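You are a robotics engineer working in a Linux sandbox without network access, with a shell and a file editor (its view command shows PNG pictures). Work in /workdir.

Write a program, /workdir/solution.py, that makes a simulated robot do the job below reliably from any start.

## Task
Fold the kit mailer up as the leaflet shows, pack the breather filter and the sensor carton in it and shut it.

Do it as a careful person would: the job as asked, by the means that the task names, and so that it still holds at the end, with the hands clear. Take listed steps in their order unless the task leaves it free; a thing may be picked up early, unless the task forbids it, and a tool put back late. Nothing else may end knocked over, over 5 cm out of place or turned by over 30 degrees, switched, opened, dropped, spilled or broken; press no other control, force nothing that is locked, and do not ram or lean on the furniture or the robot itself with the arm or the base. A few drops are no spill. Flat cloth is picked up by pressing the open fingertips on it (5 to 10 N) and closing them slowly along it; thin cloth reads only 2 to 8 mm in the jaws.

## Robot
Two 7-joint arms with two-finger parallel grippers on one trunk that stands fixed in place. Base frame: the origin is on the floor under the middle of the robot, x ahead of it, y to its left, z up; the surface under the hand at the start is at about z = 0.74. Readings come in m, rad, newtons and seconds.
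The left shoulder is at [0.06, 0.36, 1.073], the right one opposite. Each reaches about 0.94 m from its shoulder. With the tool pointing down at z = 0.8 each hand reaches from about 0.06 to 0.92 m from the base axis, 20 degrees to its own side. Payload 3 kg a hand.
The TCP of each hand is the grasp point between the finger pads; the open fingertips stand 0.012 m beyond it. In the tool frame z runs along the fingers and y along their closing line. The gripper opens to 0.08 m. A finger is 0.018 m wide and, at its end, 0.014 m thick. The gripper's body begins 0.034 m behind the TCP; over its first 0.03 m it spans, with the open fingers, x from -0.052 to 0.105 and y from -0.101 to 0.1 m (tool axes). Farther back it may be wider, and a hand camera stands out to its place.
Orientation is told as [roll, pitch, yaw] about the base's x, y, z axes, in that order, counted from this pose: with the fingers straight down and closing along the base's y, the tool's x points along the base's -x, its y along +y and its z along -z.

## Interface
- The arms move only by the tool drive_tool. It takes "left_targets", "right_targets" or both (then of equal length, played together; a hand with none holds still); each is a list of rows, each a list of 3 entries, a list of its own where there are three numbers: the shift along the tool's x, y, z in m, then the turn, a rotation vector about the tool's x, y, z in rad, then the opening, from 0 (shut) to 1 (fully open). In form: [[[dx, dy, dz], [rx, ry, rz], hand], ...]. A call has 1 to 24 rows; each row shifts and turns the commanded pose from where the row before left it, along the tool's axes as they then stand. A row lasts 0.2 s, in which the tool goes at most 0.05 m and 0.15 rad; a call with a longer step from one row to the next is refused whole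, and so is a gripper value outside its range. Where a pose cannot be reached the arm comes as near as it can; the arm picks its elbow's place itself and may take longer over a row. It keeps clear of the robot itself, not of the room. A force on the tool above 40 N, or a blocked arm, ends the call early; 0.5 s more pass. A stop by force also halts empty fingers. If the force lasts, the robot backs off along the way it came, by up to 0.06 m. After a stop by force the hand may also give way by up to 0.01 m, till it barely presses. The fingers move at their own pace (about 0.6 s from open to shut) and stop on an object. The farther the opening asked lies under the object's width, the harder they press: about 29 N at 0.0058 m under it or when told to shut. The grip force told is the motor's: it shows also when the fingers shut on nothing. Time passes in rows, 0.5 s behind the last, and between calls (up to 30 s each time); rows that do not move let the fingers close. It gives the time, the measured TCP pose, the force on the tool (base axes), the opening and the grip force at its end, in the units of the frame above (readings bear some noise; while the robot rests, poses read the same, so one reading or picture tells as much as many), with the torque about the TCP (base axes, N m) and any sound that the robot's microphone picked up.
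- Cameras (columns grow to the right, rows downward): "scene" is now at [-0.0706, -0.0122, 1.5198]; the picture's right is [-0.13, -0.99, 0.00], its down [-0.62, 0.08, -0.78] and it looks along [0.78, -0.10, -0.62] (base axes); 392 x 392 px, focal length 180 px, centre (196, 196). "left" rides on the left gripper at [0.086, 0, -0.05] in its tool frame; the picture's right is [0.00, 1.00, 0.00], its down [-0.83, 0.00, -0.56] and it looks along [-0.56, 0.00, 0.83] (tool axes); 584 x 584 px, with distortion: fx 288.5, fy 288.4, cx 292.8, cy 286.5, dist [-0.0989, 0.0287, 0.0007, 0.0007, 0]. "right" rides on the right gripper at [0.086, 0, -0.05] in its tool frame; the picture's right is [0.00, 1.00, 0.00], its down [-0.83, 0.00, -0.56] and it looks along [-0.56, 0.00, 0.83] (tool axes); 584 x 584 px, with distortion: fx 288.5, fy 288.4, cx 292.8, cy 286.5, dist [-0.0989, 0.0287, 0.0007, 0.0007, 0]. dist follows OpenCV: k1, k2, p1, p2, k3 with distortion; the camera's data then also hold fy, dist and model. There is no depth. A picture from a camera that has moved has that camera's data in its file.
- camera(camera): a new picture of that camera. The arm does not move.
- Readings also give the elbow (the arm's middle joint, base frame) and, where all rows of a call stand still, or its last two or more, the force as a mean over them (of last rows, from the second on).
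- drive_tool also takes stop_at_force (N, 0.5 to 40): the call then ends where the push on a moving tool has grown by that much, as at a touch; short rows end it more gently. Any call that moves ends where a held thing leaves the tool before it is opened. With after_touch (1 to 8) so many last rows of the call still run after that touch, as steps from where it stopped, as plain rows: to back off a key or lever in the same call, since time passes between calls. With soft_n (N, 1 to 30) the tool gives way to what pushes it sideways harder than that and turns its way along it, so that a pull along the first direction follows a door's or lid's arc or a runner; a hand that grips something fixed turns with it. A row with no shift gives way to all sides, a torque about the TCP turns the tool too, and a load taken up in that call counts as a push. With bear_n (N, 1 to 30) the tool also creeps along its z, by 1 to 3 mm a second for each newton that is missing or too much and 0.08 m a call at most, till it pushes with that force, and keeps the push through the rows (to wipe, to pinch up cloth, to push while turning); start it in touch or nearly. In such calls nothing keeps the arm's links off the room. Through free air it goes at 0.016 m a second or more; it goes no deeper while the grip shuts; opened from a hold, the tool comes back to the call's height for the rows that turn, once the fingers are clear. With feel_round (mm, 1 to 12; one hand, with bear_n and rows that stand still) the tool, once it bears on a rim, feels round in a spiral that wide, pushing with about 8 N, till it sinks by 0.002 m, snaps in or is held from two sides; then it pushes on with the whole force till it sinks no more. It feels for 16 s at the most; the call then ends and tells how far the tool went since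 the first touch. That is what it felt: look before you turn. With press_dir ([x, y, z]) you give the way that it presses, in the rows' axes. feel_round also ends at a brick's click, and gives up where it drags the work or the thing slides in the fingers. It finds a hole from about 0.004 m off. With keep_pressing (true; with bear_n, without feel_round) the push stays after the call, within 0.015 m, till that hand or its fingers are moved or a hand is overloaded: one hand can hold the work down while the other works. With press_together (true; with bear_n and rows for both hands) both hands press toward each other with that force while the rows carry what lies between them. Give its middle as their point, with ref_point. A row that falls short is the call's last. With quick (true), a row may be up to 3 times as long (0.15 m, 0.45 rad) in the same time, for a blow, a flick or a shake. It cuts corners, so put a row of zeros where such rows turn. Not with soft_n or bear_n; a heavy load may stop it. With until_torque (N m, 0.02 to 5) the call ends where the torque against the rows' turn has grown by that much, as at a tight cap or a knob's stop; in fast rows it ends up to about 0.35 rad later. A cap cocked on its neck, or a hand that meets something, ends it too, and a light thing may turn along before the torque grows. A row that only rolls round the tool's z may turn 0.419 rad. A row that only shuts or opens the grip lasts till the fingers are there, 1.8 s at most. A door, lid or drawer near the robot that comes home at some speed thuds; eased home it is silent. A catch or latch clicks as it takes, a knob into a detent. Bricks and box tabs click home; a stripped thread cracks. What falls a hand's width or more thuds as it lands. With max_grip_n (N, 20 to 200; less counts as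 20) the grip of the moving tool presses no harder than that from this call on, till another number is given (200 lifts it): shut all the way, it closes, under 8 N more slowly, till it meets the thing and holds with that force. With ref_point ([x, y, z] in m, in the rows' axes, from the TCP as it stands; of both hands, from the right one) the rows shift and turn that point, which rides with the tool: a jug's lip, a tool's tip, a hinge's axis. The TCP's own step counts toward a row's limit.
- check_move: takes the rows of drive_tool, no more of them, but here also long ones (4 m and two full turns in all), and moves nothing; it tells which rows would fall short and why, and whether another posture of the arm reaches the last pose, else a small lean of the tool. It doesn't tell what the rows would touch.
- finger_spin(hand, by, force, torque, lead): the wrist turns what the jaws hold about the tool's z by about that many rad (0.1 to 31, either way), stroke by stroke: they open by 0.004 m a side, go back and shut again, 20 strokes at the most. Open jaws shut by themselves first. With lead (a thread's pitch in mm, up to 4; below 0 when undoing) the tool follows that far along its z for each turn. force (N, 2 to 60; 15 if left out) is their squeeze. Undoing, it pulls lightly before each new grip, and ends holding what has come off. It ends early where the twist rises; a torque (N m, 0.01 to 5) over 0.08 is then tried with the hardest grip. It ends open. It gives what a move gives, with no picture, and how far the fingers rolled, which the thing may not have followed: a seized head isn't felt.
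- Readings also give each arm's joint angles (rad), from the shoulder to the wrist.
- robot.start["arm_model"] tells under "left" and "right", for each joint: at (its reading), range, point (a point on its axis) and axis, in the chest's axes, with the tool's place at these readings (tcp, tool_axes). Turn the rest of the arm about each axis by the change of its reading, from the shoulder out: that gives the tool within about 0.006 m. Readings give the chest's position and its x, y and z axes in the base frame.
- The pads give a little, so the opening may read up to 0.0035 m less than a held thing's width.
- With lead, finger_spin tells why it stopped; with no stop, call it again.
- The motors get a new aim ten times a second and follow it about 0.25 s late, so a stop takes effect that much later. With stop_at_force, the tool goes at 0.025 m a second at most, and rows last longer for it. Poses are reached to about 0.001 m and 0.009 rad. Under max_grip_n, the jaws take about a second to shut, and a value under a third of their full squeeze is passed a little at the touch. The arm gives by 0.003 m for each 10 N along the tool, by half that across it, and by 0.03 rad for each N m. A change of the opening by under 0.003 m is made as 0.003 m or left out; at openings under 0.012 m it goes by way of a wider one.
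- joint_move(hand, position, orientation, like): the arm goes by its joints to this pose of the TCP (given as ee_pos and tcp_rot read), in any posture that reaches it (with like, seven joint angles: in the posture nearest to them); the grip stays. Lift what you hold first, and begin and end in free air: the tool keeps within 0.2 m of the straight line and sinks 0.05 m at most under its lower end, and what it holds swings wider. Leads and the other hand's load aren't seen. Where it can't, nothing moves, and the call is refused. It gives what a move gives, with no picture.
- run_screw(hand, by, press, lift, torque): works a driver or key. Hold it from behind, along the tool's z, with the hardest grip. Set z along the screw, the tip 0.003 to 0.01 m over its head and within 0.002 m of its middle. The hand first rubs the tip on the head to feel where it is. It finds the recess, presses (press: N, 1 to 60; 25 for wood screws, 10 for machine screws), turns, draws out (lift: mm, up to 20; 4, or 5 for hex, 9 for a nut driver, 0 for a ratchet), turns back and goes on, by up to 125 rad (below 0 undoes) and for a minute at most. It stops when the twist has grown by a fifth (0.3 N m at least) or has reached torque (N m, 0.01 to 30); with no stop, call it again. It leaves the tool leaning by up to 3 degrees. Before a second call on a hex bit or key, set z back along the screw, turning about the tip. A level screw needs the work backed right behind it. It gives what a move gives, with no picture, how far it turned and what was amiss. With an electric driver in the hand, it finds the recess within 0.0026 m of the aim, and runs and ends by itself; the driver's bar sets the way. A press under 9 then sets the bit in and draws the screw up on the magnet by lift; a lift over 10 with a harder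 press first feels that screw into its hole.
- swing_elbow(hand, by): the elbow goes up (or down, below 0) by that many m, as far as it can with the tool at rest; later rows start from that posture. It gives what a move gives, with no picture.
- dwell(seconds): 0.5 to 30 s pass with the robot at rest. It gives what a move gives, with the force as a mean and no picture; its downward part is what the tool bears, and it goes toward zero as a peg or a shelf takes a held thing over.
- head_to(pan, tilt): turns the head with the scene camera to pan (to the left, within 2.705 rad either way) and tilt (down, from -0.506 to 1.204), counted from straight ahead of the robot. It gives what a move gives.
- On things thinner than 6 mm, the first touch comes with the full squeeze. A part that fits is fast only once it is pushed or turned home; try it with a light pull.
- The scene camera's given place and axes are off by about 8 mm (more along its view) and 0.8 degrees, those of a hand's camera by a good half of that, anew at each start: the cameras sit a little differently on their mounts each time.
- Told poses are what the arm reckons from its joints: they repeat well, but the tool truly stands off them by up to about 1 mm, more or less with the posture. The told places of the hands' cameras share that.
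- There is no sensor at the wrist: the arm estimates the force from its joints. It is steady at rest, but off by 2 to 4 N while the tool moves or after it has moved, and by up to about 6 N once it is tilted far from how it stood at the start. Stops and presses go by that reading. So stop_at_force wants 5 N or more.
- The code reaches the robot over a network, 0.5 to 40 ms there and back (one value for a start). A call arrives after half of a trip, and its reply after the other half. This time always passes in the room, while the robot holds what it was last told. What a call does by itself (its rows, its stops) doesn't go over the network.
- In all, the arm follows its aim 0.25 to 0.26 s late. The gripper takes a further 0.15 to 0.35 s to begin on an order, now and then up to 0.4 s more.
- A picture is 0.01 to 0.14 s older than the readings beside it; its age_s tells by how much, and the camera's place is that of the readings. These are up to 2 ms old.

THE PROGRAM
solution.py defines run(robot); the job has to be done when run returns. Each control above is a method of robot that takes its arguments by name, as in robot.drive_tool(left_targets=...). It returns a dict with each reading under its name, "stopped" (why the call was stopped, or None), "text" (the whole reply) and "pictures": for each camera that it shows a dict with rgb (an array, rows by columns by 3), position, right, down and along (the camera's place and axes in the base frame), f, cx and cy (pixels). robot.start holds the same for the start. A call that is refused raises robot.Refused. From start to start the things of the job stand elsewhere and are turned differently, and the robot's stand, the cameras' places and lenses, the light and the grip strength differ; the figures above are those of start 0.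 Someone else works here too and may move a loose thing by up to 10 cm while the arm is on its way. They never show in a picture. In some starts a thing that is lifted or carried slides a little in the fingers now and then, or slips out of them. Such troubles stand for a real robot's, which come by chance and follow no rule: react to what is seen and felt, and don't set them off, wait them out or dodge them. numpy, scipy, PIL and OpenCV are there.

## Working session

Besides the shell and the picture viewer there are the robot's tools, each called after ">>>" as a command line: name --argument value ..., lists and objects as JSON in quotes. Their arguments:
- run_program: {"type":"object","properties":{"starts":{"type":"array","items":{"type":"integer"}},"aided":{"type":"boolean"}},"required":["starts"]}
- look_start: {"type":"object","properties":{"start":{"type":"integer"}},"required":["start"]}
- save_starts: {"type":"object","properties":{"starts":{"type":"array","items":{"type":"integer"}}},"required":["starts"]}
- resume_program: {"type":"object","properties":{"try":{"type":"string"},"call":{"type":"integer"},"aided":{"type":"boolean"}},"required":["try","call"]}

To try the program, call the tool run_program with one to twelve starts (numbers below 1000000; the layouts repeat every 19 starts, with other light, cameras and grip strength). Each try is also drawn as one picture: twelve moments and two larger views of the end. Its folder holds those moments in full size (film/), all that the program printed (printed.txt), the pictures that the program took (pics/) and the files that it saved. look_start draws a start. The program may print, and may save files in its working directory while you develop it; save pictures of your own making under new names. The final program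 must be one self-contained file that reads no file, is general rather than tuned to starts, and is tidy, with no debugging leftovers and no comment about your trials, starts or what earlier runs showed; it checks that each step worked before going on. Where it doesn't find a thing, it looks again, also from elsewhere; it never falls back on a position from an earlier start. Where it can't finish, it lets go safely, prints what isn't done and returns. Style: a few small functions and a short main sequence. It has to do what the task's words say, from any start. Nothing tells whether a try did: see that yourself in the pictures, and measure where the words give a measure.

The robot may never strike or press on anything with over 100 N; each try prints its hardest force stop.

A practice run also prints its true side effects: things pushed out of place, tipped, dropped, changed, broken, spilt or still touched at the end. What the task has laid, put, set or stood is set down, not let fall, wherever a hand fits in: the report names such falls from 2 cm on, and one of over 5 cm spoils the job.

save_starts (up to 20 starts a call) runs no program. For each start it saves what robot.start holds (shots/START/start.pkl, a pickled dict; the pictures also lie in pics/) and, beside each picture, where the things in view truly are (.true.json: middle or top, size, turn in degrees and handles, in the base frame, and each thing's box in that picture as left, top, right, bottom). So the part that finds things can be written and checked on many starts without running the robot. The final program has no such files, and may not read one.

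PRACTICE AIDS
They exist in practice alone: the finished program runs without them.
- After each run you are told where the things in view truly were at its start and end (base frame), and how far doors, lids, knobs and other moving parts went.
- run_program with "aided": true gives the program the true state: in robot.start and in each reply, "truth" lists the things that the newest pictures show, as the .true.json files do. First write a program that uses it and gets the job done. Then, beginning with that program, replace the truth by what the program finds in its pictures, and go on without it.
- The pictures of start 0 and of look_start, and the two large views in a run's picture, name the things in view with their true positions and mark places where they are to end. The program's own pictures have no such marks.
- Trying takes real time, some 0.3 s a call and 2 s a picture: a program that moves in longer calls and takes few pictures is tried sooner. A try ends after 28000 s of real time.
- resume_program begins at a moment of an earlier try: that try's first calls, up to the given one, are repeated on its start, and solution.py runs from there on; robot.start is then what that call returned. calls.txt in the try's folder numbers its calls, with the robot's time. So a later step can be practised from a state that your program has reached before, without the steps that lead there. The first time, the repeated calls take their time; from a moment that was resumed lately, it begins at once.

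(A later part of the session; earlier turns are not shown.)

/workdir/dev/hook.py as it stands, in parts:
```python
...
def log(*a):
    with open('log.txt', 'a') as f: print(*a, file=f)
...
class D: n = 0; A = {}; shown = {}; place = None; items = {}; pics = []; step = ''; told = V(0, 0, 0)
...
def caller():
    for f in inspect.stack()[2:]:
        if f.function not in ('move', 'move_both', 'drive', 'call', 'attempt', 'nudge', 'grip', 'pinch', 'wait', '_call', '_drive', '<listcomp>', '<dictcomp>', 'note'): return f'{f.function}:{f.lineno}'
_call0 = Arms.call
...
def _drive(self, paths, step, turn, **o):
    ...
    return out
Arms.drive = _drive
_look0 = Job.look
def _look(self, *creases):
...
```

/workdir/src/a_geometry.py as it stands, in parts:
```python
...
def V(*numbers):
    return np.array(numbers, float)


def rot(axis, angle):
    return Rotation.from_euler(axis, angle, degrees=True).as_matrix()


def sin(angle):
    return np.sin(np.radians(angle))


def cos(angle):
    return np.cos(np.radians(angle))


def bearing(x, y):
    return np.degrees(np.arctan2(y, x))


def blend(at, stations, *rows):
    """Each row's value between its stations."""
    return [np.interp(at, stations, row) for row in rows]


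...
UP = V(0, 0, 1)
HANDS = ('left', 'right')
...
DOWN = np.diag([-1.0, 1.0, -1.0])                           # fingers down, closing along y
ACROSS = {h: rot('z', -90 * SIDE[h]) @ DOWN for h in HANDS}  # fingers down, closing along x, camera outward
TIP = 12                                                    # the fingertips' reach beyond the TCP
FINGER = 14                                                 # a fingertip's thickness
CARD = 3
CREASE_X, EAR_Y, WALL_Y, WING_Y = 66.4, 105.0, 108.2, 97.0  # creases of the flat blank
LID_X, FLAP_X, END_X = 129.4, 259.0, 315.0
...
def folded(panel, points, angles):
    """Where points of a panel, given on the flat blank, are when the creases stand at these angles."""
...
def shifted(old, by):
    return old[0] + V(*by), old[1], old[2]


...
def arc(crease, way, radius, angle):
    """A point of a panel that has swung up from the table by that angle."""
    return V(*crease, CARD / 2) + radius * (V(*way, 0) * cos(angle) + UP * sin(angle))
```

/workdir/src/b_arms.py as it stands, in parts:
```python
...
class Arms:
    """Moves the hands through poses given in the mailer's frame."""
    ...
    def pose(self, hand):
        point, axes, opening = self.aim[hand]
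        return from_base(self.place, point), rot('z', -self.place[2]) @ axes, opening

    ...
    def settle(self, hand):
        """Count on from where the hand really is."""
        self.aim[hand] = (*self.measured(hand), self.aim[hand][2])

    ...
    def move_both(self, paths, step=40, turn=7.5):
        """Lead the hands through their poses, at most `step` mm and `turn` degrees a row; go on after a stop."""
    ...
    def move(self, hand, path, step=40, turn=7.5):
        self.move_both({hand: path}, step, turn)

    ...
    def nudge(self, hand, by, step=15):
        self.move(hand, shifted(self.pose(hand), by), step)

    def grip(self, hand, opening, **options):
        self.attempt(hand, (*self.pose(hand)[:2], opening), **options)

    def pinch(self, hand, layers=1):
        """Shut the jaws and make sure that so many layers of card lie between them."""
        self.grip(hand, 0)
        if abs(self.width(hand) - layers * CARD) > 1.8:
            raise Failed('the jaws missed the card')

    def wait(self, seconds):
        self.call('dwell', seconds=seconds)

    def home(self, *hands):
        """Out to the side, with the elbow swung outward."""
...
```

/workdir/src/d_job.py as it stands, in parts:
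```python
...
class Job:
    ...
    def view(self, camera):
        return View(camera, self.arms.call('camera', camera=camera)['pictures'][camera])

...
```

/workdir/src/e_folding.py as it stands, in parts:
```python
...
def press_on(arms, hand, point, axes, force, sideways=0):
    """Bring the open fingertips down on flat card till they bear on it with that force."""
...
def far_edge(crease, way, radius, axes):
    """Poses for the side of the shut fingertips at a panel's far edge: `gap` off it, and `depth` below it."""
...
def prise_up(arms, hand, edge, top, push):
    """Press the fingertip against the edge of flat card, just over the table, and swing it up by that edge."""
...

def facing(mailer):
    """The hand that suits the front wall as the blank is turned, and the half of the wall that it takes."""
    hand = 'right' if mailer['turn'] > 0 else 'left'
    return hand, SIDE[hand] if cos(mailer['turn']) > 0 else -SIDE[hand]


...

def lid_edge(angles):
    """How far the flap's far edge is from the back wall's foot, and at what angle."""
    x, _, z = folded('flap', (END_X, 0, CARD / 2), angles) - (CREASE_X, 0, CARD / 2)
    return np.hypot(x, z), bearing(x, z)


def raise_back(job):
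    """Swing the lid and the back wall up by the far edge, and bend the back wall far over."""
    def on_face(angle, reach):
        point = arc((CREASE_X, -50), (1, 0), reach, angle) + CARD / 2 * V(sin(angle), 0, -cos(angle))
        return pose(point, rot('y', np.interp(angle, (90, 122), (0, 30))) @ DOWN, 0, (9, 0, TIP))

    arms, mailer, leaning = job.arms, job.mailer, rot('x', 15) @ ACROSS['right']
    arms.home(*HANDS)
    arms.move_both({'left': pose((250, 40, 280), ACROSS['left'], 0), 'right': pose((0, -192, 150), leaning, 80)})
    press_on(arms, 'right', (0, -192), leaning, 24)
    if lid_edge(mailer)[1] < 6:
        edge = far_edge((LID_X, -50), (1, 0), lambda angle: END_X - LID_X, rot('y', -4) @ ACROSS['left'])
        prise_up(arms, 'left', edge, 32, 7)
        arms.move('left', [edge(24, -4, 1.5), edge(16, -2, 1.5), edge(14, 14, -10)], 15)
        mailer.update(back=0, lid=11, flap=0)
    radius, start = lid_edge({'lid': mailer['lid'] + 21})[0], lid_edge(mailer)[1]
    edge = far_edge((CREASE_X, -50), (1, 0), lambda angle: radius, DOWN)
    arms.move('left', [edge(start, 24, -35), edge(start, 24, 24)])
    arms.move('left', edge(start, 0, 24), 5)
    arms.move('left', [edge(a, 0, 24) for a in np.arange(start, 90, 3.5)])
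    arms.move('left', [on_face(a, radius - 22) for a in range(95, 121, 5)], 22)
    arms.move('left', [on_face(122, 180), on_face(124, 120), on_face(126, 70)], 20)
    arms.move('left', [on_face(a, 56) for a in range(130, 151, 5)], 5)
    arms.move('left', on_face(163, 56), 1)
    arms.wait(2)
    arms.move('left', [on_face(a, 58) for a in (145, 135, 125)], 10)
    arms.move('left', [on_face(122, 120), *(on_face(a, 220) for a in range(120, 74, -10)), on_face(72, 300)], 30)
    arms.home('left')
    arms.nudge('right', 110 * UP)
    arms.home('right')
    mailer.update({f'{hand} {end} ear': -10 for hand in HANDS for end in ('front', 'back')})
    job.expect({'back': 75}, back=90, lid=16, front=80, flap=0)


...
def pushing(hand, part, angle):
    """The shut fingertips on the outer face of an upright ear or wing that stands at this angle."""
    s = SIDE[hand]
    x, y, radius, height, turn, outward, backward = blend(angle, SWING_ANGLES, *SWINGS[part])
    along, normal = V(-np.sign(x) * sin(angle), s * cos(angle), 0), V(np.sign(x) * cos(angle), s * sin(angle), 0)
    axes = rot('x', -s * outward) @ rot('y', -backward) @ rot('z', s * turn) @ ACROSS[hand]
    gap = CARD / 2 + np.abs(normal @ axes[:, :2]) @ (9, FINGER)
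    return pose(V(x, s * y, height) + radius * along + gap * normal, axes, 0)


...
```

>>> resume_program --try "072_start0" --call 82 --aided true

```text
start 0: the program ran to its end; ended at 225 s after 36 calls; force stops 0; side effects: none; picture: runs/076_start0/film.png
truly, at the start (base frame, m): kit mailer middle [0.53, 0.05, 0.741], turned -93.0 degrees; breather filter middle [0.686, 0.25, 0.76], turned 163.0 degrees; kit mailer inside top [0.534, 0.05, 0.743], turned -93.0 degrees; sensor carton middle [0.662, -0.178, 0.754], turned 0.0 degrees; kit mailer right back ear middle [0.62, -0.089, 0.741], turned to 0.0 degrees (shut 90.0, open 0.0); kit mailer right inner wall middle [0.519, -0.159, 0.741], turned to 0.0 degrees (shut 90.0, open 0.0); kit mailer right wall top middle [0.521, -0.124, 0.741], turned to 0.0 degrees (shut 90.0, open 0.0); kit mailer right lid wing middle [0.72, -0.08, 0.741], turned to 0.0 degrees (shut 90.0, open 0.0); kit mailer right outer wall middle [0.523, -0.09, 0.741], turned to 0.0 degrees (shut 90.0, open 0.0); kit mailer left front ear middle [0.44, 0.19, 0.741], turned to -0.0 degrees (shut 90.0, open 0.0); kit mailer left outer wall middle [0.537, 0.19, 0.741], turned to 0.0 degrees (shut 90.0, open 0.0); kit mailer left wall top middle [0.538, 0.225, 0.741], turned to 0.0 degrees (shut 90.0, open 0.0); kit mailer left inner wall middle [0.54, 0.259, 0.741], turned to 0.0 degrees (shut 90.0, open 0.0); kit mailer back wall middle [0.628, 0.045, 0.741], turned to -0.0 degrees (shut 90.0, open 0.0); kit mailer right front ear middle [0.426, -0.08, 0.741], turned to -0.0 degrees (shut 90.0, open 0.0); kit mailer lid middle [0.724, 0.041, 0.741], turned to -0.0 degrees (shut 90.0, open 0.0)
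truly, at the end (base frame, m): kit mailer middle [0.427, 0.08, 0.747], turned -89.0 degrees; breather filter middle [0.587, 0.43, 0.76], turned 163.0 degrees; kit mailer inside top [0.431, 0.08, 0.748], turned -89.0 degrees; sensor carton middle [0.588, -0.43, 0.754], turned 0.0 degrees; kit mailer right front ear middle [0.356, -0.056, 0.782], turned to -8.7 degrees (shut 90.0, open 0.0); kit mailer left front ear middle [0.351, 0.213, 0.782], turned to -8.7 degrees (shut 90.0, open 0.0); kit mailer right wall top middle [0.43, -0.095, 0.747], turned to -0.3 degrees (shut 90.0, open 0.0); kit mailer right inner wall middle [0.43, -0.129, 0.747], turned to 0.2 degrees (shut 90.0, open 0.0); kit mailer left wall top middle [0.424, 0.255, 0.748], turned to -0.1 degrees (shut 90.0, open 0.0); kit mailer left inner wall middle [0.424, 0.289, 0.748], turned to -0.1 degrees (shut 90.0, open 0.0); kit mailer right outer wall middle [0.429, -0.06, 0.747], turned to 0.0 degrees (shut 90.0, open 0.0); kit mailer left outer wall middle [0.425, 0.22, 0.747], turned to 0.4 degrees (shut 90.0, open 0.0); kit mailer left back ear middle [0.521, 0.216, 0.742], turned to 0.1 degrees (shut 90.0, open 0.0); kit mailer right back ear middle [0.526, -0.053, 0.742], turned to 1.3 degrees (shut 90.0, open 0.0); kit mailer left lid wing middle [0.616, 0.204, 0.766], turned to 0.0 degrees (shut 90.0, open 0.0); kit mailer right lid wing middle [0.62, -0.038, 0.766], turned to 0.0 degrees (shut 90.0, open 0.0)
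truly, parts that move: kit mailer right back ear turns from 90 (shut) to 0 (open) degrees: 0 at the start, 0 to 1.3 on the way, 1.3 at the end; kit mailer right inner wall turns from 90 (shut) to 0 (open) degrees: 0 at the start, 0 to 0.4 on the way, 0.2 at the end; kit mailer right wall top turns from 90 (shut) to 0 (open) degrees: 0 at the start, -0.3 to 0 on the way, -0.3 at the end; kit mailer right lid wing turns from 90 (shut) to 0 (open) degrees: 0 at the start, 0 to 0 on the way, 0 at the end; kit mailer right outer wall turns from 90 (shut) to 0 (open) degrees: 0 at the start, -0.3 to 0.2 on the way, 0 at the end; kit mailer left front ear turns from 90 (shut) to 0 (open) degrees: -0 at the start, -8.7 to -0 on the way, -8.7 at the end; kit mailer left outer wall turns from 90 (shut) to 0 (open) degrees: 0 at the start, 0 to 0.4 on the way, 0.4 at the end; kit mailer left wall top turns from 90 (shut) to 0 (open) degrees: 0 at the start, -0.1 to 0 on the way, -0.1 at the end
raise the back wall: the back crease stands at 1 degrees
```

```bash
cd /workdir && ./lg 1 220 | grep -v " items \|home:\|views_from\|press_on"
```

```text
runs/076_start0
== 5 raise the back wall call 82 t=152
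  86 raise_back:692 l[250.  41. 280.] F[-1. -1. -0.] r[   0. -192.  149.] F[-0. -1.  1.]
  93 prise_up:638 l[336. -51.   4.] F[-0.  0. -0.]
  94 prise_up:640 l[336. -50.   1.] F[-3.  1.  3.]
  95 prise_up:642 @[428.2  80.    0.6] l[326. -48.   4.] F[10.  3. -0.]
  96 prise_up:643 l[326. -47.   6.] F[9. 2. 0.]
  97 prise_up:644 back=3 lid=25 flap=9 l[298. -47. 101.] F[9. 2. 3.]
  98 raise_back:697 back=-0 lid=6 flap=1 l[337. -51.  56.] F[ 1. -0. -1.] NEAR l.body/flap -7
  99 raise_back:701 l[339. -50.  10.] F[-0. -1. -1.]
  100 raise_back:702 @[425.4  80.3   1.4] l[319. -48.  13.] F[11. -0. -0.]
  101 raise_back:703 back=5 lid=21 l[ 81. -51. 217.] F[ 0. -0. -0.]
  102 raise_back:704 l[-34. -51. 187.] F[-1. -1. -2.]
  103 raise_back:705 l[ 34. -50.  54.] F[ 1. -1. -1.]
  104 raise_back:706 l[ 27. -50.  25.] F[ 0. -1. -1.]
  105 raise_back:707 l[ 21. -50.  13.] F[ 0. -1. -1.]
  107 raise_back:709 l[ 43. -51.  44.] F[-0. -2. -2.]
  108 raise_back:710 l[170. -50. 285.] F[ 0.  0. -1.]
  111 raise_back:712 r[   0. -194.  106.] F[-2.  0.  0.]
  117 LOOK [427.2  80.1   0.9] err [ 0.2  0.1 -0.2] back=1(5) lid=20(21) front=81(80) flap=1(1) n=445 2s
PRINT raise the back wall: the back crease stands at 1 degrees
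  117 WITHDRAW
```

```bash
cd /workdir && python3 - <<'EOF'
p='src/e_folding.py'; s=open(p).read()
old=s[s.index('def lid_edge('):s.index("    arms.move('left', [on_face(122, 180)")]
new='''def raise_back(job):
    """Prise the lid up a little, swing it and the back wall up by the flap's side, and bend the back wall far over."""
    def under_flap(angle, gap=0):
        point = arc((CREASE_X, 92 + gap), (1, 0), 212, angle)
        return pose(point, rot('x', -30) @ ACROSS['left'], 0, (-9, -FINGER, TIP - 18))

    def on_face(angle, reach, part=1):
        axes = rot('y', 30 * part) @ rot('x', -30 * (1 - part)) @ rot('z', -90 * (1 - part)) @ DOWN
        point = arc((CREASE_X, 90 * (1 - part)), (1, 0), reach, angle)
        return against(point, V(sin(angle), 0, -cos(angle)), axes)

    arms, mailer, leaning = job.arms, job.mailer, rot('x', 15) @ ACROSS['right']
    arms.home(*HANDS)
    arms.move_both({'left': pose((250, 200, 240), ACROSS['left'], 0), 'right': pose((0, -192, 150), leaning, 80)})
    press_on(arms, 'right', (0, -192), leaning, 24)
    x, _, z = folded('flap', (280, 0, 0), mailer)
    start = max(7, bearing(x - CREASE_X, z) - 6)
    if z < 25:
        edge = far_edge((LID_X, -50), (1, 0), lambda angle: END_X - LID_X, rot('y', -4) @ ACROSS['left'])
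        prise_up(arms, 'left', edge, 38, 7)
        arms.move('left', [edge(28, -4, 1.5), edge(20, -2, 1.5), edge(18, 14, -20)], 15)
    arms.move('left', [shifted(under_flap(start, 35), 70 * UP), under_flap(start, 28)], 30)
    arms.move('left', under_flap(start), 6)
    arms.move('left', [under_flap(a) for a in np.linspace(start, 90, 18)])
    arms.move('left', [on_face(90 + 30 * part, 195 + 15 * part, part) for part in np.linspace(0, 1, 7)[1:]], 22)
'''
s=s.replace(old,new)
s=s.replace('''def facing(mailer):''','''def against(point, normal, axes):
    """The shut fingertips against the face of card whose middle plane has this point and this normal."""
    return pose(point + normal * (CARD / 2 + np.abs(normal @ axes[:, :2]) @ (9, FINGER)), axes, 0)


def facing(mailer):''')
s=s.replace('''    gap = CARD / 2 + np.abs(normal @ axes[:, :2]) @ (9, FINGER)
    return pose(V(x, s * y, height) + radius * along + gap * normal, axes, 0)
''','''    return against(V(x, s * y, height) + radius * along, normal, axes)
''')
s=s.replace("*(on_face(a, 220) for a in range(120, 74, -10)), on_face(72, 300)], 30)","*(on_face(a, 235) for a in range(120, 74, -10)), on_face(72, 300)], 30)")
open(p,'w').write(s)
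EOF
grep -n "on_face" src/e_folding.py
```

```text
49:    def on_face(angle):
62:    prise_up(arms, hand, far_edge(crease, (-1, 0), lambda angle: LID_X - CREASE_X, on_face(0)[1]), 56, 7)
63:    arms.move(hand, [on_face(a) for a in (*range(70, 151, 5), 153, 156)], 5)
65:    arms.move(hand, [on_face(a) for a in range(150, 60, -10)], 8)
78:    def on_face(angle, reach, part=1):
96:    arms.move('left', [on_face(90 + 30 * part, 195 + 15 * part, part) for part in np.linspace(0, 1, 7)[1:]], 22)
97:    arms.move('left', [on_face(122, 180), on_face(124, 120), on_face(126, 70)], 20)
98:    arms.move('left', [on_face(a, 56) for a in range(130, 151, 5)], 5)
99:    arms.move('left', on_face(163, 56), 1)
101:    arms.move('left', [on_face(a, 58) for a in (145, 135, 125)], 10)
102:    arms.move('left', [on_face(122, 120), *(on_face(a, 235) for a in range(120, 74, -10)), on_face(72, 300)], 30)
```

```bash
cd /workdir && python3 - <<'EOF'
p='src/e_folding.py'; s=open(p).read()
s=s.replace('''[on_face(122, 180), on_face(124, 120), on_face(126, 70)], 20)
    arms.move('left', [on_face(a, 56) for a in range(130, 151, 5)], 5)
    arms.move('left', on_face(163, 56), 1)
    arms.wait(2)
    arms.move('left', [on_face(a, 58) for a in (145, 135, 125)], 10)''','''[on_face(122, 180), on_face(124, 120), on_face(126, 64)], 20)
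    arms.move('left', [on_face(a, 49) for a in range(130, 151, 5)], 5)
    arms.move('left', on_face(166, 49), 1)
    arms.wait(2)
    arms.move('left', [on_face(a, 52) for a in (145, 135, 125)], 10)''')
open(p,'w').write(s)
EOF
./mk2 from=072_start0:5 last=8 v=back
```

```text
resume at call 82
```

>>> resume_program --try "072_start0" --call 82 --aided true

```text
start 0: the program ran to its end; ended at 225 s after 36 calls; force stops 0; side effects: none; picture: runs/077_start0/film.png
truly, at the start (base frame, m): kit mailer middle [0.53, 0.05, 0.741], turned -93.0 degrees; breather filter middle [0.686, 0.25, 0.76], turned 163.0 degrees; kit mailer inside top [0.534, 0.05, 0.743], turned -93.0 degrees; sensor carton middle [0.662, -0.178, 0.754], turned 0.0 degrees; kit mailer right back ear middle [0.62, -0.089, 0.741], turned to 0.0 degrees (shut 90.0, open 0.0); kit mailer right inner wall middle [0.519, -0.159, 0.741], turned to 0.0 degrees (shut 90.0, open 0.0); kit mailer right wall top middle [0.521, -0.124, 0.741], turned to 0.0 degrees (shut 90.0, open 0.0); kit mailer right lid wing middle [0.72, -0.08, 0.741], turned to 0.0 degrees (shut 90.0, open 0.0); kit mailer right outer wall middle [0.523, -0.09, 0.741], turned to 0.0 degrees (shut 90.0, open 0.0); kit mailer left front ear middle [0.44, 0.19, 0.741], turned to -0.0 degrees (shut 90.0, open 0.0); kit mailer left outer wall middle [0.537, 0.19, 0.741], turned to 0.0 degrees (shut 90.0, open 0.0); kit mailer left wall top middle [0.538, 0.225, 0.741], turned to 0.0 degrees (shut 90.0, open 0.0); kit mailer left inner wall middle [0.54, 0.259, 0.741], turned to 0.0 degrees (shut 90.0, open 0.0); kit mailer back wall middle [0.628, 0.045, 0.741], turned to -0.0 degrees (shut 90.0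, open 0.0); kit mailer right front ear middle [0.426, -0.08, 0.741], turned to -0.0 degrees (shut 90.0, open 0.0); kit mailer lid middle [0.724, 0.041, 0.741], turned to -0.0 degrees (shut 90.0, open 0.0)
truly, at the end (base frame, m): kit mailer middle [0.429, 0.079, 0.742], turned -89.0 degrees; breather filter middle [0.587, 0.43, 0.76], turned 163.0 degrees; kit mailer inside top [0.433, 0.079, 0.744], turned -89.0 degrees; sensor carton middle [0.588, -0.43, 0.754], turned 0.0 degrees; kit mailer right front ear middle [0.354, -0.056, 0.771], turned to -8.7 degrees (shut 90.0, open 0.0); kit mailer left front ear middle [0.351, 0.213, 0.771], turned to -8.7 degrees (shut 90.0, open 0.0); kit mailer right wall top middle [0.43, -0.096, 0.742], turned to 0.3 degrees (shut 90.0, open 0.0); kit mailer right inner wall middle [0.431, -0.13, 0.742], turned to 0.3 degrees (shut 90.0, open 0.0); kit mailer left wall top middle [0.427, 0.254, 0.742], turned to 0.2 degrees (shut 90.0, open 0.0); kit mailer left inner wall middle [0.427, 0.288, 0.742], turned to 0.2 degrees (shut 90.0, open 0.0); kit mailer right outer wall middle [0.43, -0.061, 0.742], turned to -0.6 degrees (shut 90.0, open 0.0); kit mailer left outer wall middle [0.427, 0.219, 0.742], turned to -0.5 degrees (shut 90.0, open 0.0); kit mailer right back ear middle [0.527, -0.055, 0.742], turned to 1.2 degrees (shut 90.0, open 0.0); kit mailer left back ear middle [0.524, 0.215, 0.742], turned to -0.0 degrees (shut 90.0, open 0.0); kit mailer front wall middle [0.357, 0.078, 0.773], turned to 80.3 degrees (shut 90.0, open 0.0); kit mailer left lid wing middle [0.623, 0.201, 0.75], turned to -0.1 degrees (shut 90.0, open 0.0)
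truly, parts that move: kit mailer right back ear turns from 90 (shut) to 0 (open) degrees: 0 at the start, 0 to 1.3 on the way, 1.2 at the end; kit mailer right inner wall turns from 90 (shut) to 0 (open) degrees: 0 at the start, 0 to 0.6 on the way, 0.3 at the end; kit mailer right wall top turns from 90 (shut) to 0 (open) degrees: 0 at the start, -0.3 to 0.3 on the way, 0.3 at the end; kit mailer right lid wing turns from 90 (shut) to 0 (open) degrees: 0 at the start, 0 to 0 on the way, 0 at the end; kit mailer right outer wall turns from 90 (shut) to 0 (open) degrees: 0 at the start, -0.8 to 0.4 on the way, -0.6 at the end; kit mailer left front ear turns from 90 (shut) to 0 (open) degrees: -0 at the start, -8.7 to -0 on the way, -8.7 at the end; kit mailer left outer wall turns from 90 (shut) to 0 (open) degrees: 0 at the start, -0.5 to 0 on the way, -0.5 at the end; kit mailer left wall top turns from 90 (shut) to 0 (open) degrees: 0 at the start, 0 to 0.2 on the way, 0.2 at the end
raise the back wall: the back crease stands at 2 degrees
```

```bash
cd /workdir && ./lg 1 220 | grep -v " items \|home:\|views_from\|press_on"
```

```text
runs/077_start0
== 5 raise the back wall call 82 t=152
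  86 raise_back:696 l[249. 200. 239.] F[-0. -0. -0.] r[   0. -192.  149.] F[-1. -2.  0.]
  93 prise_up:638 l[336. -50.   4.] F[-0. -1. -1.]
  94 prise_up:640 l[336. -50.   1.] F[ 1. -1.  2.]
  95 prise_up:642 @[427.6  79.8   0.8] l[326. -47.   4.] F[ 9.  1. -0.]
  96 prise_up:643 l[326. -47.   6.] F[ 9.  3. -0.]
  97 prise_up:644 lid=35 flap=8 l[286. -48. 116.] F[7. 3. 4.]
  98 raise_back:703 lid=11 flap=1 l[334. -50.  78.] F[-1.  0. -0.] NEAR l.body/flap -10
  99 raise_back:704 l[291. 118.   6.] F[ 1. -0. -0.]
  100 raise_back:705 l[291.  91.   7.] F[ 1.  3. -2.]
  101 raise_back:706 l[ 80.  90. 192.] F[ 1. -0.  0.]
  102 raise_back:707 l[-34.   0. 186.] F[-1. -1. -1.]
  103 raise_back:708 lid=8 l[33. -1. 56.] F[ 0. -1. -0.]
  104 raise_back:709 l[26. -0. 27.] F[ 0. -3. -1.]
  105 raise_back:710 l[21.  0. 17.] F[ 1. -1. -1.]
  107 raise_back:712 l[42. -0. 47.] F[-0. -2. -0.]
  108 raise_back:713 l[170.  -0. 284.] F[-1. -2. -1.]
  111 raise_back:715 r[   1. -194.  106.] F[-1.  0. -1.]
  117 LOOK [429.1  79.1   0.5] err [ 0.2  0.2 -0.1] back=2(-1) lid=5(8) front=79(80) flap=2(1) n=519 2s
PRINT raise the back wall: the back crease stands at 2 degrees
  117 WITHDRAW
```

```bash
cd /workdir && ls runs/077_start0/film runs/077_start0/pics | head -80; tail -40 runs/077_start0/calls.txt | cut -c1-150 | head -30
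```

```text
runs/077_start0/film:
00_152s.png
01_152s.png
02_160s.png
03_170s.png
04_182s.png
05_194s.png
06_194s.png
07_205s.png
08_218s.png
09_223s.png
10_225s.png
11_225s.png

runs/077_start0/pics:
106_scene.json
106_scene.png
145_left.json
145_left.png
146_right.json
146_right.png
147_scene.json
147_scene.png
148_scene.json
148_scene.png
79 151.7 s drive_tool
80 151.7 s camera
81 151.7 s camera
82 151.7 s camera
83 154.0 s drive_tool
84 154.7 s joint_move
85 155.4 s joint_move
86 157.7 s drive_tool
87 159.0 s drive_tool
88 160.1 s drive_tool
89 162.4 s drive_tool
90 163.3 s drive_tool
91 164.1 s drive_tool
92 164.8 s drive_tool
93 167.5 s drive_tool
94 170.4 s drive_tool
95 173.9 s drive_tool
96 174.8 s drive_tool
97 179.1 s drive_tool
98 181.8 s drive_tool
99 184.3 s drive_tool
100 186.1 s drive_tool
101 190.2 s drive_tool
102 194.3 s drive_tool
103 196.7 s drive_tool
104 199.6 s drive_tool
105 202.5 s drive_tool
106 205.0 s dwell
107 206.8 s drive_tool
108 211.0 s drive_tool
```

View /workdir/runs/077_start0/film.png

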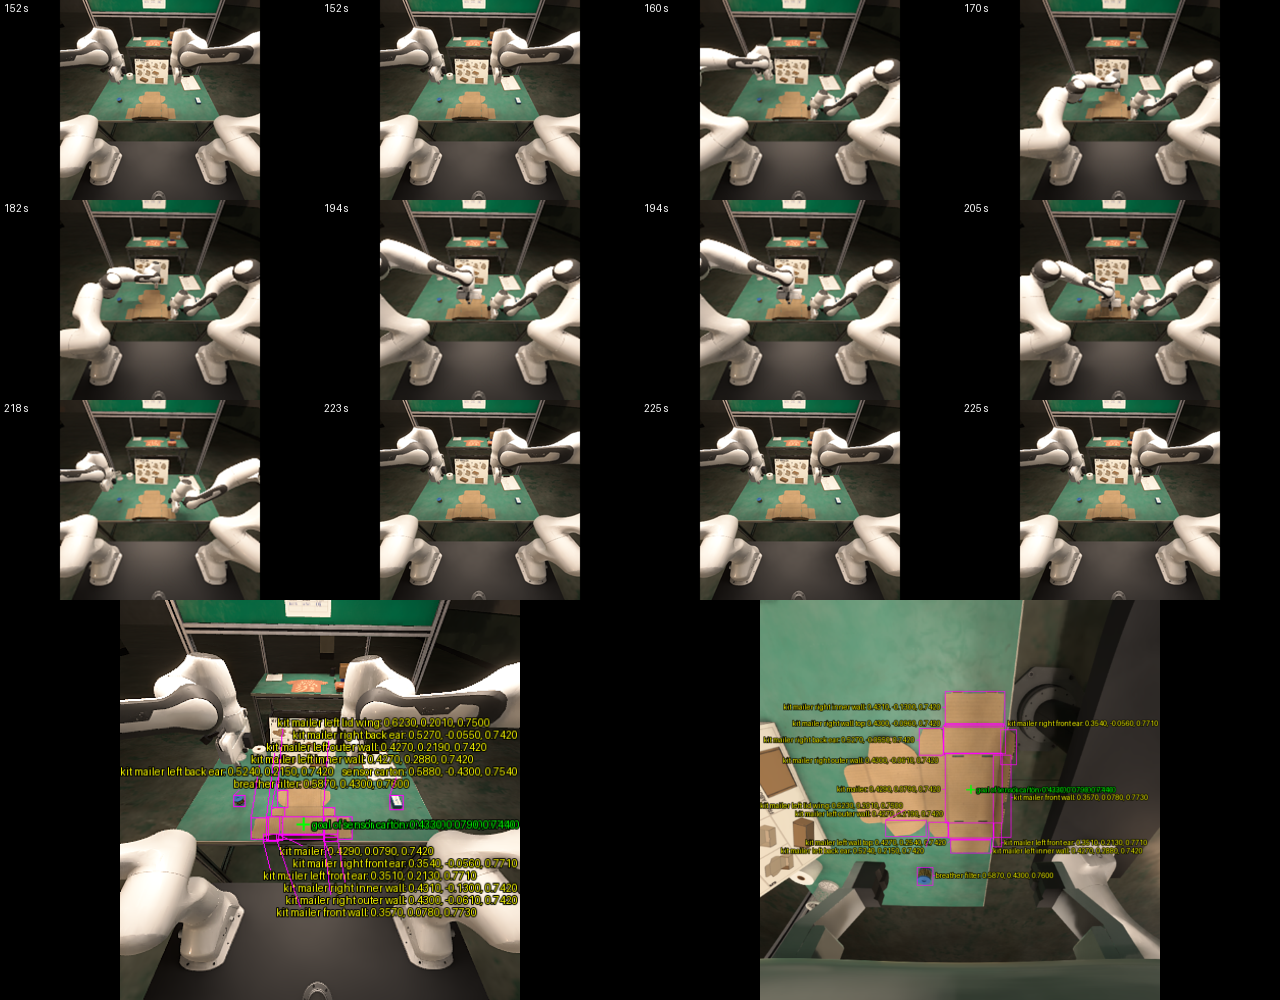

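```bash
cd /workdir && python3 - <<'EOF'
p='dev/hook.py'; s=open(p).read()
s=s.replace('''Arms.drive = _drive
''','''def _chunked(self, paths, step, turn, **o):
    n = len(next(iter(paths.values())))
    if not (CHUNK and caller().split(':')[0] in CHUNK and n > 3): return _drive(self, paths, step, turn, **o)
    for k in range(0, n, 2):
        out = _drive(self, {h: p[k:k + 2] for h, p in paths.items()}, step, turn, **o)
        if out is not None: return out + k
Arms.drive = _chunked
''')
s=s.replace("'_call', '_drive',","'_call', '_drive', '_chunked',")
open(p,'w').write(s)
p='mk2'; s=open(p).read()
s=s.replace("""RETRY={'retry' in a}\\n""","""RETRY={'retry' in a}\\nCHUNK={a.get('chunk','').split(',')!r}\\n""")
open(p,'w').write(s)
EOF
cat > dev/x3.py <<'EOF'
def trial(job):
    arms = job.arms
    def under_flap(angle, gap=0):
        point = arc((CREASE_X, 92 + gap), (1, 0), 212, angle)
        return pose(point, rot('x', -30) @ ACROSS['left'], 0, (-9, -FINGER, TIP - 18))
    for hand in HANDS: arms.settle(hand)
    arms.aim['left'] = (*arms.aim['left'][:2], 0); arms.aim['right'] = (arms.aim['right'][0] - 8 * UP, arms.aim['right'][1], 80)
    job.view('left')
    for a in (9, 11, 13, 15, 18, 22):
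        arms.move('left', under_flap(a), 6)
        job.view('left'); log(a, D.A['back'], D.A['lid'], D.A['flap'], D.place)
STEPS = STEPS[:5] + (('trial', trial),)
EOF
./mk2 from=072_start0:5 last=6 v=trial extra=dev/x3.py
```

```text
resume at call 82
```

>>> resume_program --try "077_start0" --call 100 --aided true

```text
start 0: the program ran to its end; ended at 205 s after 20 calls; force stops 0; side effects: none; picture: runs/078_start0/film.png
truly, at the start (base frame, m): kit mailer middle [0.53, 0.05, 0.741], turned -93.0 degrees; breather filter middle [0.686, 0.25, 0.76], turned 163.0 degrees; kit mailer inside top [0.534, 0.05, 0.743], turned -93.0 degrees; sensor carton middle [0.662, -0.178, 0.754], turned 0.0 degrees; kit mailer right back ear middle [0.62, -0.089, 0.741], turned to 0.0 degrees (shut 90.0, open 0.0); kit mailer right inner wall middle [0.519, -0.159, 0.741], turned to 0.0 degrees (shut 90.0, open 0.0); kit mailer right wall top middle [0.521, -0.124, 0.741], turned to 0.0 degrees (shut 90.0, open 0.0); kit mailer right lid wing middle [0.72, -0.08, 0.741], turned to 0.0 degrees (shut 90.0, open 0.0); kit mailer right outer wall middle [0.523, -0.09, 0.741], turned to 0.0 degrees (shut 90.0, open 0.0); kit mailer left front ear middle [0.44, 0.19, 0.741], turned to -0.0 degrees (shut 90.0, open 0.0); kit mailer left outer wall middle [0.537, 0.19, 0.741], turned to 0.0 degrees (shut 90.0, open 0.0); kit mailer left wall top middle [0.538, 0.225, 0.741], turned to 0.0 degrees (shut 90.0, open 0.0); kit mailer left inner wall middle [0.54, 0.259, 0.741], turned to 0.0 degrees (shut 90.0, open 0.0); kit mailer back wall middle [0.628, 0.045, 0.741], turned to -0.0 degrees (shut 90.0, open 0.0); kit mailer right front ear middle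 [0.426, -0.08, 0.741], turned to -0.0 degrees (shut 90.0, open 0.0); kit mailer lid middle [0.724, 0.041, 0.741], turned to -0.0 degrees (shut 90.0, open 0.0)
truly, at the end (base frame, m): kit mailer middle [0.429, 0.078, 0.742], turned -90.0 degrees; breather filter middle [0.587, 0.43, 0.76], turned 163.0 degrees; kit mailer inside top [0.433, 0.078, 0.743], turned -90.0 degrees; sensor carton middle [0.588, -0.43, 0.754], turned 0.0 degrees; kit mailer left inner wall middle [0.427, 0.287, 0.742], turned to 0.2 degrees (shut 90.0, open 0.0); kit mailer left wall top middle [0.427, 0.253, 0.742], turned to 0.2 degrees (shut 90.0, open 0.0); kit mailer left back ear middle [0.524, 0.214, 0.742], turned to 0.4 degrees (shut 90.0, open 0.0); kit mailer left outer wall middle [0.428, 0.218, 0.742], turned to -0.3 degrees (shut 90.0, open 0.0); kit mailer left lid wing middle [0.623, 0.2, 0.752], turned to -0.0 degrees (shut 90.0, open 0.0); kit mailer left front ear middle [0.352, 0.212, 0.771], turned to -8.7 degrees (shut 90.0, open 0.0); kit mailer right inner wall middle [0.43, -0.131, 0.742], turned to 0.5 degrees (shut 90.0, open 0.0); kit mailer right wall top middle [0.43, -0.097, 0.742], turned to -0.0 degrees (shut 90.0, open 0.0); kit mailer back wall middle [0.527, 0.079, 0.742], turned to -0.5 degrees (shut 90.0, open 0.0); kit mailer lid middle [0.622, 0.08, 0.752], turned to 9.9 degrees (shut 90.0, open 0.0); kit mailer front wall middle [0.357, 0.077, 0.773], turned to 80.4 degrees (shut 90.0, open 0.0); kit mailer right back ear middle [0.527, -0.056, 0.742], turned to 1.1 degrees (shut 90.0, open 0.0)
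truly, parts that move: kit mailer right back ear turns from 90 (shut) to 0 (open) degrees: 0 at the start, 0 to 2.9 on the way, 1.1 at the end; kit mailer right inner wall turns from 90 (shut) to 0 (open) degrees: 0 at the start, 0 to 0.7 on the way, 0.5 at the end; kit mailer right wall top turns from 90 (shut) to 0 (open) degrees: 0 at the start, -0.3 to 1.2 on the way, -0 at the end; kit mailer right lid wing turns from 90 (shut) to 0 (open) degrees: 0 at the start, 0 to 0 on the way, 0 at the end; kit mailer right outer wall turns from 90 (shut) to 0 (open) degrees: 0 at the start, -0.5 to 3.2 on the way, -0.3 at the end; kit mailer left front ear turns from 90 (shut) to 0 (open) degrees: -0 at the start, -8.7 to -0 on the way, -8.7 at the end; kit mailer left outer wall turns from 90 (shut) to 0 (open) degrees: 0 at the start, -0.3 to 0 on the way, -0.3 at the end; kit mailer left wall top turns from 90 (shut) to 0 (open) degrees: 0 at the start, 0 to 0.2 on the way, 0.2 at the end
```

```bash
cd /workdir && ./lg 1 220 | grep -v " items \|home:\|views_from\|press_on"; ls runs/078*/pics
```

```text
runs/078_start0
== 5 trial call 82 t=186
  84 trial:1206 @[428.3  79.5   0.4] l[290.  90.  14.] F[ 2.  2. -2.]
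9 -0.0 12.8 1.2 [428.3  79.5   0.4]
  86 trial:1206 l[288.  90.  21.] F[-0.  1. -1.]
11 0.5 13.4 1.2 [428.3  79.3   0.4]
  88 trial:1206 lid=14 l[287.  90.  28.] F[ 1.  2. -0.]
13 1.4 14.3 1.2 [428.3  79.3   0.4]
  90 trial:1206 ro=3 l[284.  89.  36.] F[ 0.  1. -1.]
15 1.6 14.6 1.2 [428.3  79.3   0.4]
  92 trial:1206 l[281.  89.  46.] F[ 1.  1. -2.]
18 2.5 16.2 1.2 [428.3  79.3   0.4]
  94 trial:1206 back=4 lid=18 l[277.  89.  60.] F[ 1.  2. -1.]
22 3.7 17.8 1.2 [428.3  79.3   0.4]
  95 WITHDRAW
  96 withdraw:1038 lid=21 l[278.  92.  60.] F[3. 4. 0.]
  97 withdraw:1042 ro=-0 back=-0 lid=10 l[276. 155. 270.] F[0. 0. 0.]
DONE 205.3 {'rbe': 1, 'ri': 0, 'rt': 0, 'rw': 0, 'ro': 0, 'lfe': -9, 'lo': 0, 'lt': 0, 'li': 0, 'back': 0, 'rfe': -9, 'lid': 10, 'lbe': 0, 'lw': 0, 'front': 80, 'flap': 1} {'filter': array([587., 430.,  20., 163.,   0.])
129_left.json
129_left.png
131_left.json
131_left.png
133_left.json
133_left.png
135_left.json
135_left.png
137_left.json
137_left.png
140_left.json
140_left.png
142_left.json
142_left.png
150_scene.json
150_scene.png
```

```bash
cd /workdir && python3 - <<'EOF'
p='src/e_folding.py'; s=open(p).read()
old=s[s.index('def raise_back('):s.index("    arms.move('left', [on_face(122, 180)")]
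new='''def lid_edge(angles):
    """How far the flap's far edge is from the back wall's foot, and at what angle."""
    x, _, z = folded('flap', (END_X, 0, CARD / 2), angles) - (CREASE_X, 0, CARD / 2)
    return np.hypot(x, z), bearing(x, z)


def raise_back(job):
    """Prise the lid up a little, swing it and the back wall up by the far edge, and bend the back wall far over."""
    def on_face(angle, reach):
        axes = rot('y', np.interp(angle, (90, 122), (0, 30))) @ DOWN
        return against(arc((CREASE_X, -50), (1, 0), reach, angle), V(sin(angle), 0, -cos(angle)), axes)

    arms, mailer, leaning = job.arms, job.mailer, rot('x', 15) @ ACROSS['right']
    arms.home(*HANDS)
    arms.move_both({'left': pose((250, 40, 280), ACROSS['left'], 0), 'right': pose((0, -192, 150), leaning, 80)})
    press_on(arms, 'right', (0, -192), leaning, 24)
    if lid_edge(mailer)[1] < 6:
        edge = far_edge((LID_X, -50), (1, 0), lambda angle: END_X - LID_X, rot('y', -4) @ ACROSS['left'])
        prise_up(arms, 'left', edge, 38, 7)
        arms.move('left', [edge(28, -4, 1.5), edge(20, -2, 1.5), edge(18, 14, -20)], 15)
        mailer.update(back=0, lid=10.5, flap=0)
    radius, start = lid_edge({'lid': mailer['lid'] + 21})[0] - 2, lid_edge(mailer)[1]
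    edge = far_edge((CREASE_X, -50), (1, 0), lambda angle: radius - angle / 18, DOWN)
    arms.move('left', [edge(start, 24, -45), edge(start, 24, 25)])
    arms.move('left', edge(start, 0, 25), 5)
    arms.move('left', [edge(a, 0, 25) for a in np.arange(start, 90, 3.5)])
    arms.move('left', [on_face(a, radius - 28) for a in range(95, 121, 5)], 22)
'''
s=s.replace(old,new)
open(p,'w').write(s)
EOF
./mk2 from=072_start0:5 last=8 v=back chunk=raise_back
```

```text
resume at call 82
```

>>> resume_program --try "072_start0" --call 82 --aided true

```text
start 0: the program ran to its end; ended at 238 s after 54 calls; force stops 0; side effects: none; picture: runs/079_start0/film.png
truly, at the start (base frame, m): kit mailer middle [0.53, 0.05, 0.741], turned -93.0 degrees; breather filter middle [0.686, 0.25, 0.76], turned 163.0 degrees; kit mailer inside top [0.534, 0.05, 0.743], turned -93.0 degrees; sensor carton middle [0.662, -0.178, 0.754], turned 0.0 degrees; kit mailer right back ear middle [0.62, -0.089, 0.741], turned to 0.0 degrees (shut 90.0, open 0.0); kit mailer right inner wall middle [0.519, -0.159, 0.741], turned to 0.0 degrees (shut 90.0, open 0.0); kit mailer right wall top middle [0.521, -0.124, 0.741], turned to 0.0 degrees (shut 90.0, open 0.0); kit mailer right lid wing middle [0.72, -0.08, 0.741], turned to 0.0 degrees (shut 90.0, open 0.0); kit mailer right outer wall middle [0.523, -0.09, 0.741], turned to 0.0 degrees (shut 90.0, open 0.0); kit mailer left front ear middle [0.44, 0.19, 0.741], turned to -0.0 degrees (shut 90.0, open 0.0); kit mailer left outer wall middle [0.537, 0.19, 0.741], turned to 0.0 degrees (shut 90.0, open 0.0); kit mailer left wall top middle [0.538, 0.225, 0.741], turned to 0.0 degrees (shut 90.0, open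 0.0); kit mailer left inner wall middle [0.54, 0.259, 0.741], turned to 0.0 degrees (shut 90.0, open 0.0); kit mailer back wall middle [0.628, 0.045, 0.741], turned to -0.0 degrees (shut 90.0, open 0.0); kit mailer right front ear middle [0.426, -0.08, 0.741], turned to -0.0 degrees (shut 90.0, open 0.0); kit mailer lid middle [0.724, 0.041, 0.741], turned to -0.0 degrees (shut 90.0, open 0.0)
truly, at the end (base frame, m): kit mailer middle [0.426, 0.079, 0.742], turned -89.0 degrees; breather filter middle [0.587, 0.43, 0.76], turned 163.0 degrees; kit mailer inside top [0.43, 0.079, 0.743], turned -89.0 degrees; sensor carton middle [0.588, -0.43, 0.754], turned 0.0 degrees; kit mailer right front ear middle [0.352, -0.056, 0.771], turned to -8.7 degrees (shut 90.0, open 0.0); kit mailer left front ear middle [0.348, 0.213, 0.771], turned to -8.7 degrees (shut 90.0, open 0.0); kit mailer left lid wing middle [0.609, 0.203, 0.782], turned to 0.0 degrees (shut 90.0, open 0.0); kit mailer right lid wing middle [0.613, -0.038, 0.782], turned to 0.0 degrees (shut 90.0, open 0.0); kit mailer right wall top middle [0.429, -0.095, 0.742], turned to -0.2 degrees (shut 90.0, open 0.0); kit mailer right inner wall middle [0.429, -0.13, 0.742], turned to 0.2 degrees (shut 90.0, open 0.0); kit mailer left inner wall middle [0.422, 0.289, 0.742], turned to -0.0 degrees (shut 90.0, open 0.0); kit mailer left wall top middle [0.423, 0.254, 0.742], turned to -0.1 degrees (shut 90.0, open 0.0); kit mailer right outer wall middle [0.428, -0.061, 0.742], turned to 0.0 degrees (shut 90.0, open 0.0); kit mailer left outer wall middle [0.423, 0.219, 0.742], turned to 0.5 degrees (shut 90.0, open 0.0); kit mailer right back ear middle [0.525, -0.054, 0.744], turned to 1.1 degrees (shut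 90.0, open 0.0); kit mailer left back ear middle [0.52, 0.216, 0.744], turned to 0.0 degrees (shut 90.0, open 0.0)
truly, parts that move: kit mailer right back ear turns from 90 (shut) to 0 (open) degrees: 0 at the start, 0 to 1.1 on the way, 1.1 at the end; kit mailer right inner wall turns from 90 (shut) to 0 (open) degrees: 0 at the start, 0 to 1 on the way, 0.2 at the end; kit mailer right wall top turns from 90 (shut) to 0 (open) degrees: 0 at the start, -0.2 to 0.6 on the way, -0.2 at the end; kit mailer right lid wing turns from 90 (shut) to 0 (open) degrees: 0 at the start, 0 to 0 on the way, 0 at the end; kit mailer right outer wall turns from 90 (shut) to 0 (open) degrees: 0 at the start, -2.1 to 1 on the way, 0 at the end; kit mailer left front ear turns from 90 (shut) to 0 (open) degrees: -0 at the start, -8.7 to -0 on the way, -8.7 at the end; kit mailer left outer wall turns from 90 (shut) to 0 (open) degrees: 0 at the start, 0 to 0.5 on the way, 0.5 at the end; kit mailer left wall top turns from 90 (shut) to 0 (open) degrees: 0 at the start, -0.1 to 0 on the way, -0.1 at the end
raise the back wall: the back crease stands at 4 degrees
```

```bash
cd /workdir && ./lg 1 220 | grep -v " items \|home:\|views_from\|press_on"
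```

```text
runs/079_start0
== 5 raise the back wall call 82 t=152
  86 raise_back:697 l[250.  41. 280.] F[ 1. -1. -0.] r[  -0. -192.  150.] F[ 0. -0.  1.]
  93 prise_up:638 l[337. -50.   4.] F[ 1.  1. -1.]
  94 prise_up:640 l[337. -49.   1.] F[ 0. -0.  3.]
  95 prise_up:642 @[427.6  80.    0.8] l[326. -47.   3.] F[ 9.  3. -0.]
  96 prise_up:643 l[326. -47.   6.] F[ 9.  3. -0.]
  97 prise_up:644 lid=34 flap=8 l[286. -47. 117.] F[8. 3. 3.]
  98 raise_back:702 lid=10 flap=1 l[333. -49.  78.] F[ 1.  0. -1.] NEAR l.body/flap -10
  99 raise_back:706 l[337. -49.   8.] F[ 1. -0. -1.]
  100 raise_back:707 @[424.4  79.8   1.4] l[317. -47.  10.] F[11.  0.  2.]
  101 raise_back:708 lid=15 l[313. -46.  24.] F[10.  1.  1.]
  102 raise_back:708 lid=23 l[304. -48.  52.] F[5. 1. 0.]
  103 raise_back:708 back=4 lid=27 l[292. -49.  78.] F[4. 2. 0.]
  104 raise_back:708 back=8 lid=31 l[277. -49. 102.] F[4. 1. 0.]
  105 raise_back:708 back=11 lid=35 flap=4 l[260. -49. 125.] F[1. 1. 1.]
  106 raise_back:708 back=15 lid=39 l[239. -49. 146.] F[ 2.  0. -2.]
  107 raise_back:708 lid=46 l[217. -50. 164.] F[ 3. -1. -1.]
  108 raise_back:708 lid=52 l[192. -50. 180.] F[ 2. -0. -2.]
  109 raise_back:708 back=21 lid=56 l[166. -49. 192.] F[ 2. -1. -2.]
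  110 raise_back:708 back=26 lid=60 l[139. -50. 201.] F[ 2. -0. -0.]
  111 raise_back:708 lid=69 l[111. -49. 207.] F[ 2.  0. -0.]
  112 raise_back:708 back=4 lid=28 flap=1 l[ 82. -49. 208.] F[ 2. -1.  0.]
  113 raise_back:709 l[ 39. -50. 211.] F[ 1. -1. -1.]
  114 raise_back:709 l[  2. -50. 203.] F[ 1. -0.  0.]
  115 raise_back:709 l[-35. -50. 187.] F[ 0. -2. -1.]
  116 raise_back:710 l[ 33. -50.  55.] F[ 1. -1. -0.]
  117 raise_back:711 l[ 35. -50.  38.] F[ 1. -2. -1.]
  118 raise_back:711 l[ 28. -50.  31.] F[-0. -1. -0.]
  119 raise_back:711 l[ 25. -50.  27.] F[ 0. -1. -0.]
  120 raise_back:712 l[ 21. -50.  17.] F[-0. -2. -0.]
  122 raise_back:714 l[ 42. -50.  47.] F[-1. -2. -1.]
  123 raise_back:715 l[-45. -50. 207.] F[ 1. -1. -1.]
  124 raise_back:715 l[ 37. -50. 235.] F[ 0. -1. -1.]
  125 raise_back:715 l[118. -50. 230.] F[-0. -1. -1.]
  126 raise_back:715 l[168. -50. 283.] F[ 0. -1. -0.]
  129 raise_back:717 r[  -1. -194.  108.] F[-1. -0.  0.]
  135 LOOK [426.4  79.6   0.9] err [ 0.4  0.3 -0.2] back=4(4) lid=28(28) front=79(80) flap=3(1) n=506 2s
PRINT raise the back wall: the back crease stands at 4 degrees
  135 WITHDRAW
```

```bash
cd /workdir && python3 - <<'EOF'
p='src/e_folding.py'; s=open(p).read()
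old=s[s.index('def lid_edge('):s.index("    arms.move('left', [on_face(122, 180)")]
new='''def pull_back_up(arms, mailer):
    """Prise the lid up a little, take its flap between the jaws and swing the back wall up by it."""
    def scooping(angle, gap=0):
        lean, opening = blend(angle, (12, 34), (18, 25), (60, 24))
        point = arc((LID_X - 3, -20), (1, 0), END_X - LID_X, angle) + (gap, 0, 0)
        return pose(point, rot('y', lean) @ ACROSS['left'], opening, (0, opening / 2, TIP - 16))

    def pinching(back):
        lid, flap = blend(back, (3, 20, 100), (35, 29, 26), (27, 21, -16))
        point = folded('flap', (END_X - 8, -20, CARD / 2), {'back': back, 'lid': lid, 'flap': flap}) - (3, 0, 0)
        return pose(point, rot('y', 90 - back - lid - flap) @ ACROSS['left'], at=(0, 0, 0))

    rest = mailer['back'] + mailer['lid']
    if rest < 8:
        edge = far_edge((LID_X, -50), (1, 0), lambda angle: END_X - LID_X, rot('y', -4) @ ACROSS['left'])
        prise_up(arms, 'left', edge, 38, 7)
        arms.move('left', [edge(28, -4, 1.5), edge(20, -2, 1.5), edge(18, 14, -20)], 15)
        rest = 10
    arms.move('left', [shifted(scooping(rest, 12), 50 * UP), scooping(rest, 12)], 15)
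    arms.move('left', [scooping(a, -2) for a in np.linspace(rest, 34, 14)], 5)
    arms.pinch('left')
    arms.move('left', [pinching(a) for a in (*range(5, 101, 5), 90, 80, 70, 60)], 20)
    arms.grip('left', 30)
    arms.nudge('left', 60 * UP, 30)
    mailer.update(back=52, lid=15, flap=0)


def raise_back(job):
    """Stand the back wall up with the lid on it, bending it far over so that it stays up."""
    def on_face(angle, reach):
        axes = rot('y', np.interp(angle, (90, 122), (0, 30))) @ DOWN
        return against(arc((CREASE_X, -50), (1, 0), reach, angle), V(sin(angle), 0, -cos(angle)), axes)

    arms, mailer, leaning = job.arms, job.mailer, rot('x', 15) @ ACROSS['right']
    arms.home(*HANDS)
    arms.move_both({'left': pose((250, 40, 280), ACROSS['left'], 0), 'right': pose((0, -192, 150), leaning, 80)})
    press_on(arms, 'right', (0, -192), leaning, 24)
    if mailer['back'] < 40:
        pull_back_up(arms, mailer)
    edge = far_edge((CREASE_X, -50), (1, 0), lambda angle: 238, DOWN)
    arms.move('left', [edge(55, 10, -80), edge(55, 10, 12)])
    arms.move('left', [edge(a, 0, np.interp(a, (55, 70), (12, 25))) for a in range(55, 91, 5)], 22)
    arms.move('left', [on_face(a, 210) for a in range(95, 121, 5)], 22)
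'''
s=s.replace(old,new)
open(p,'w').write(s)
EOF
./mk2 from=072_start0:5 last=8 v=back chunk=raise_back,pull_back_up
```

```text
resume at call 82
```

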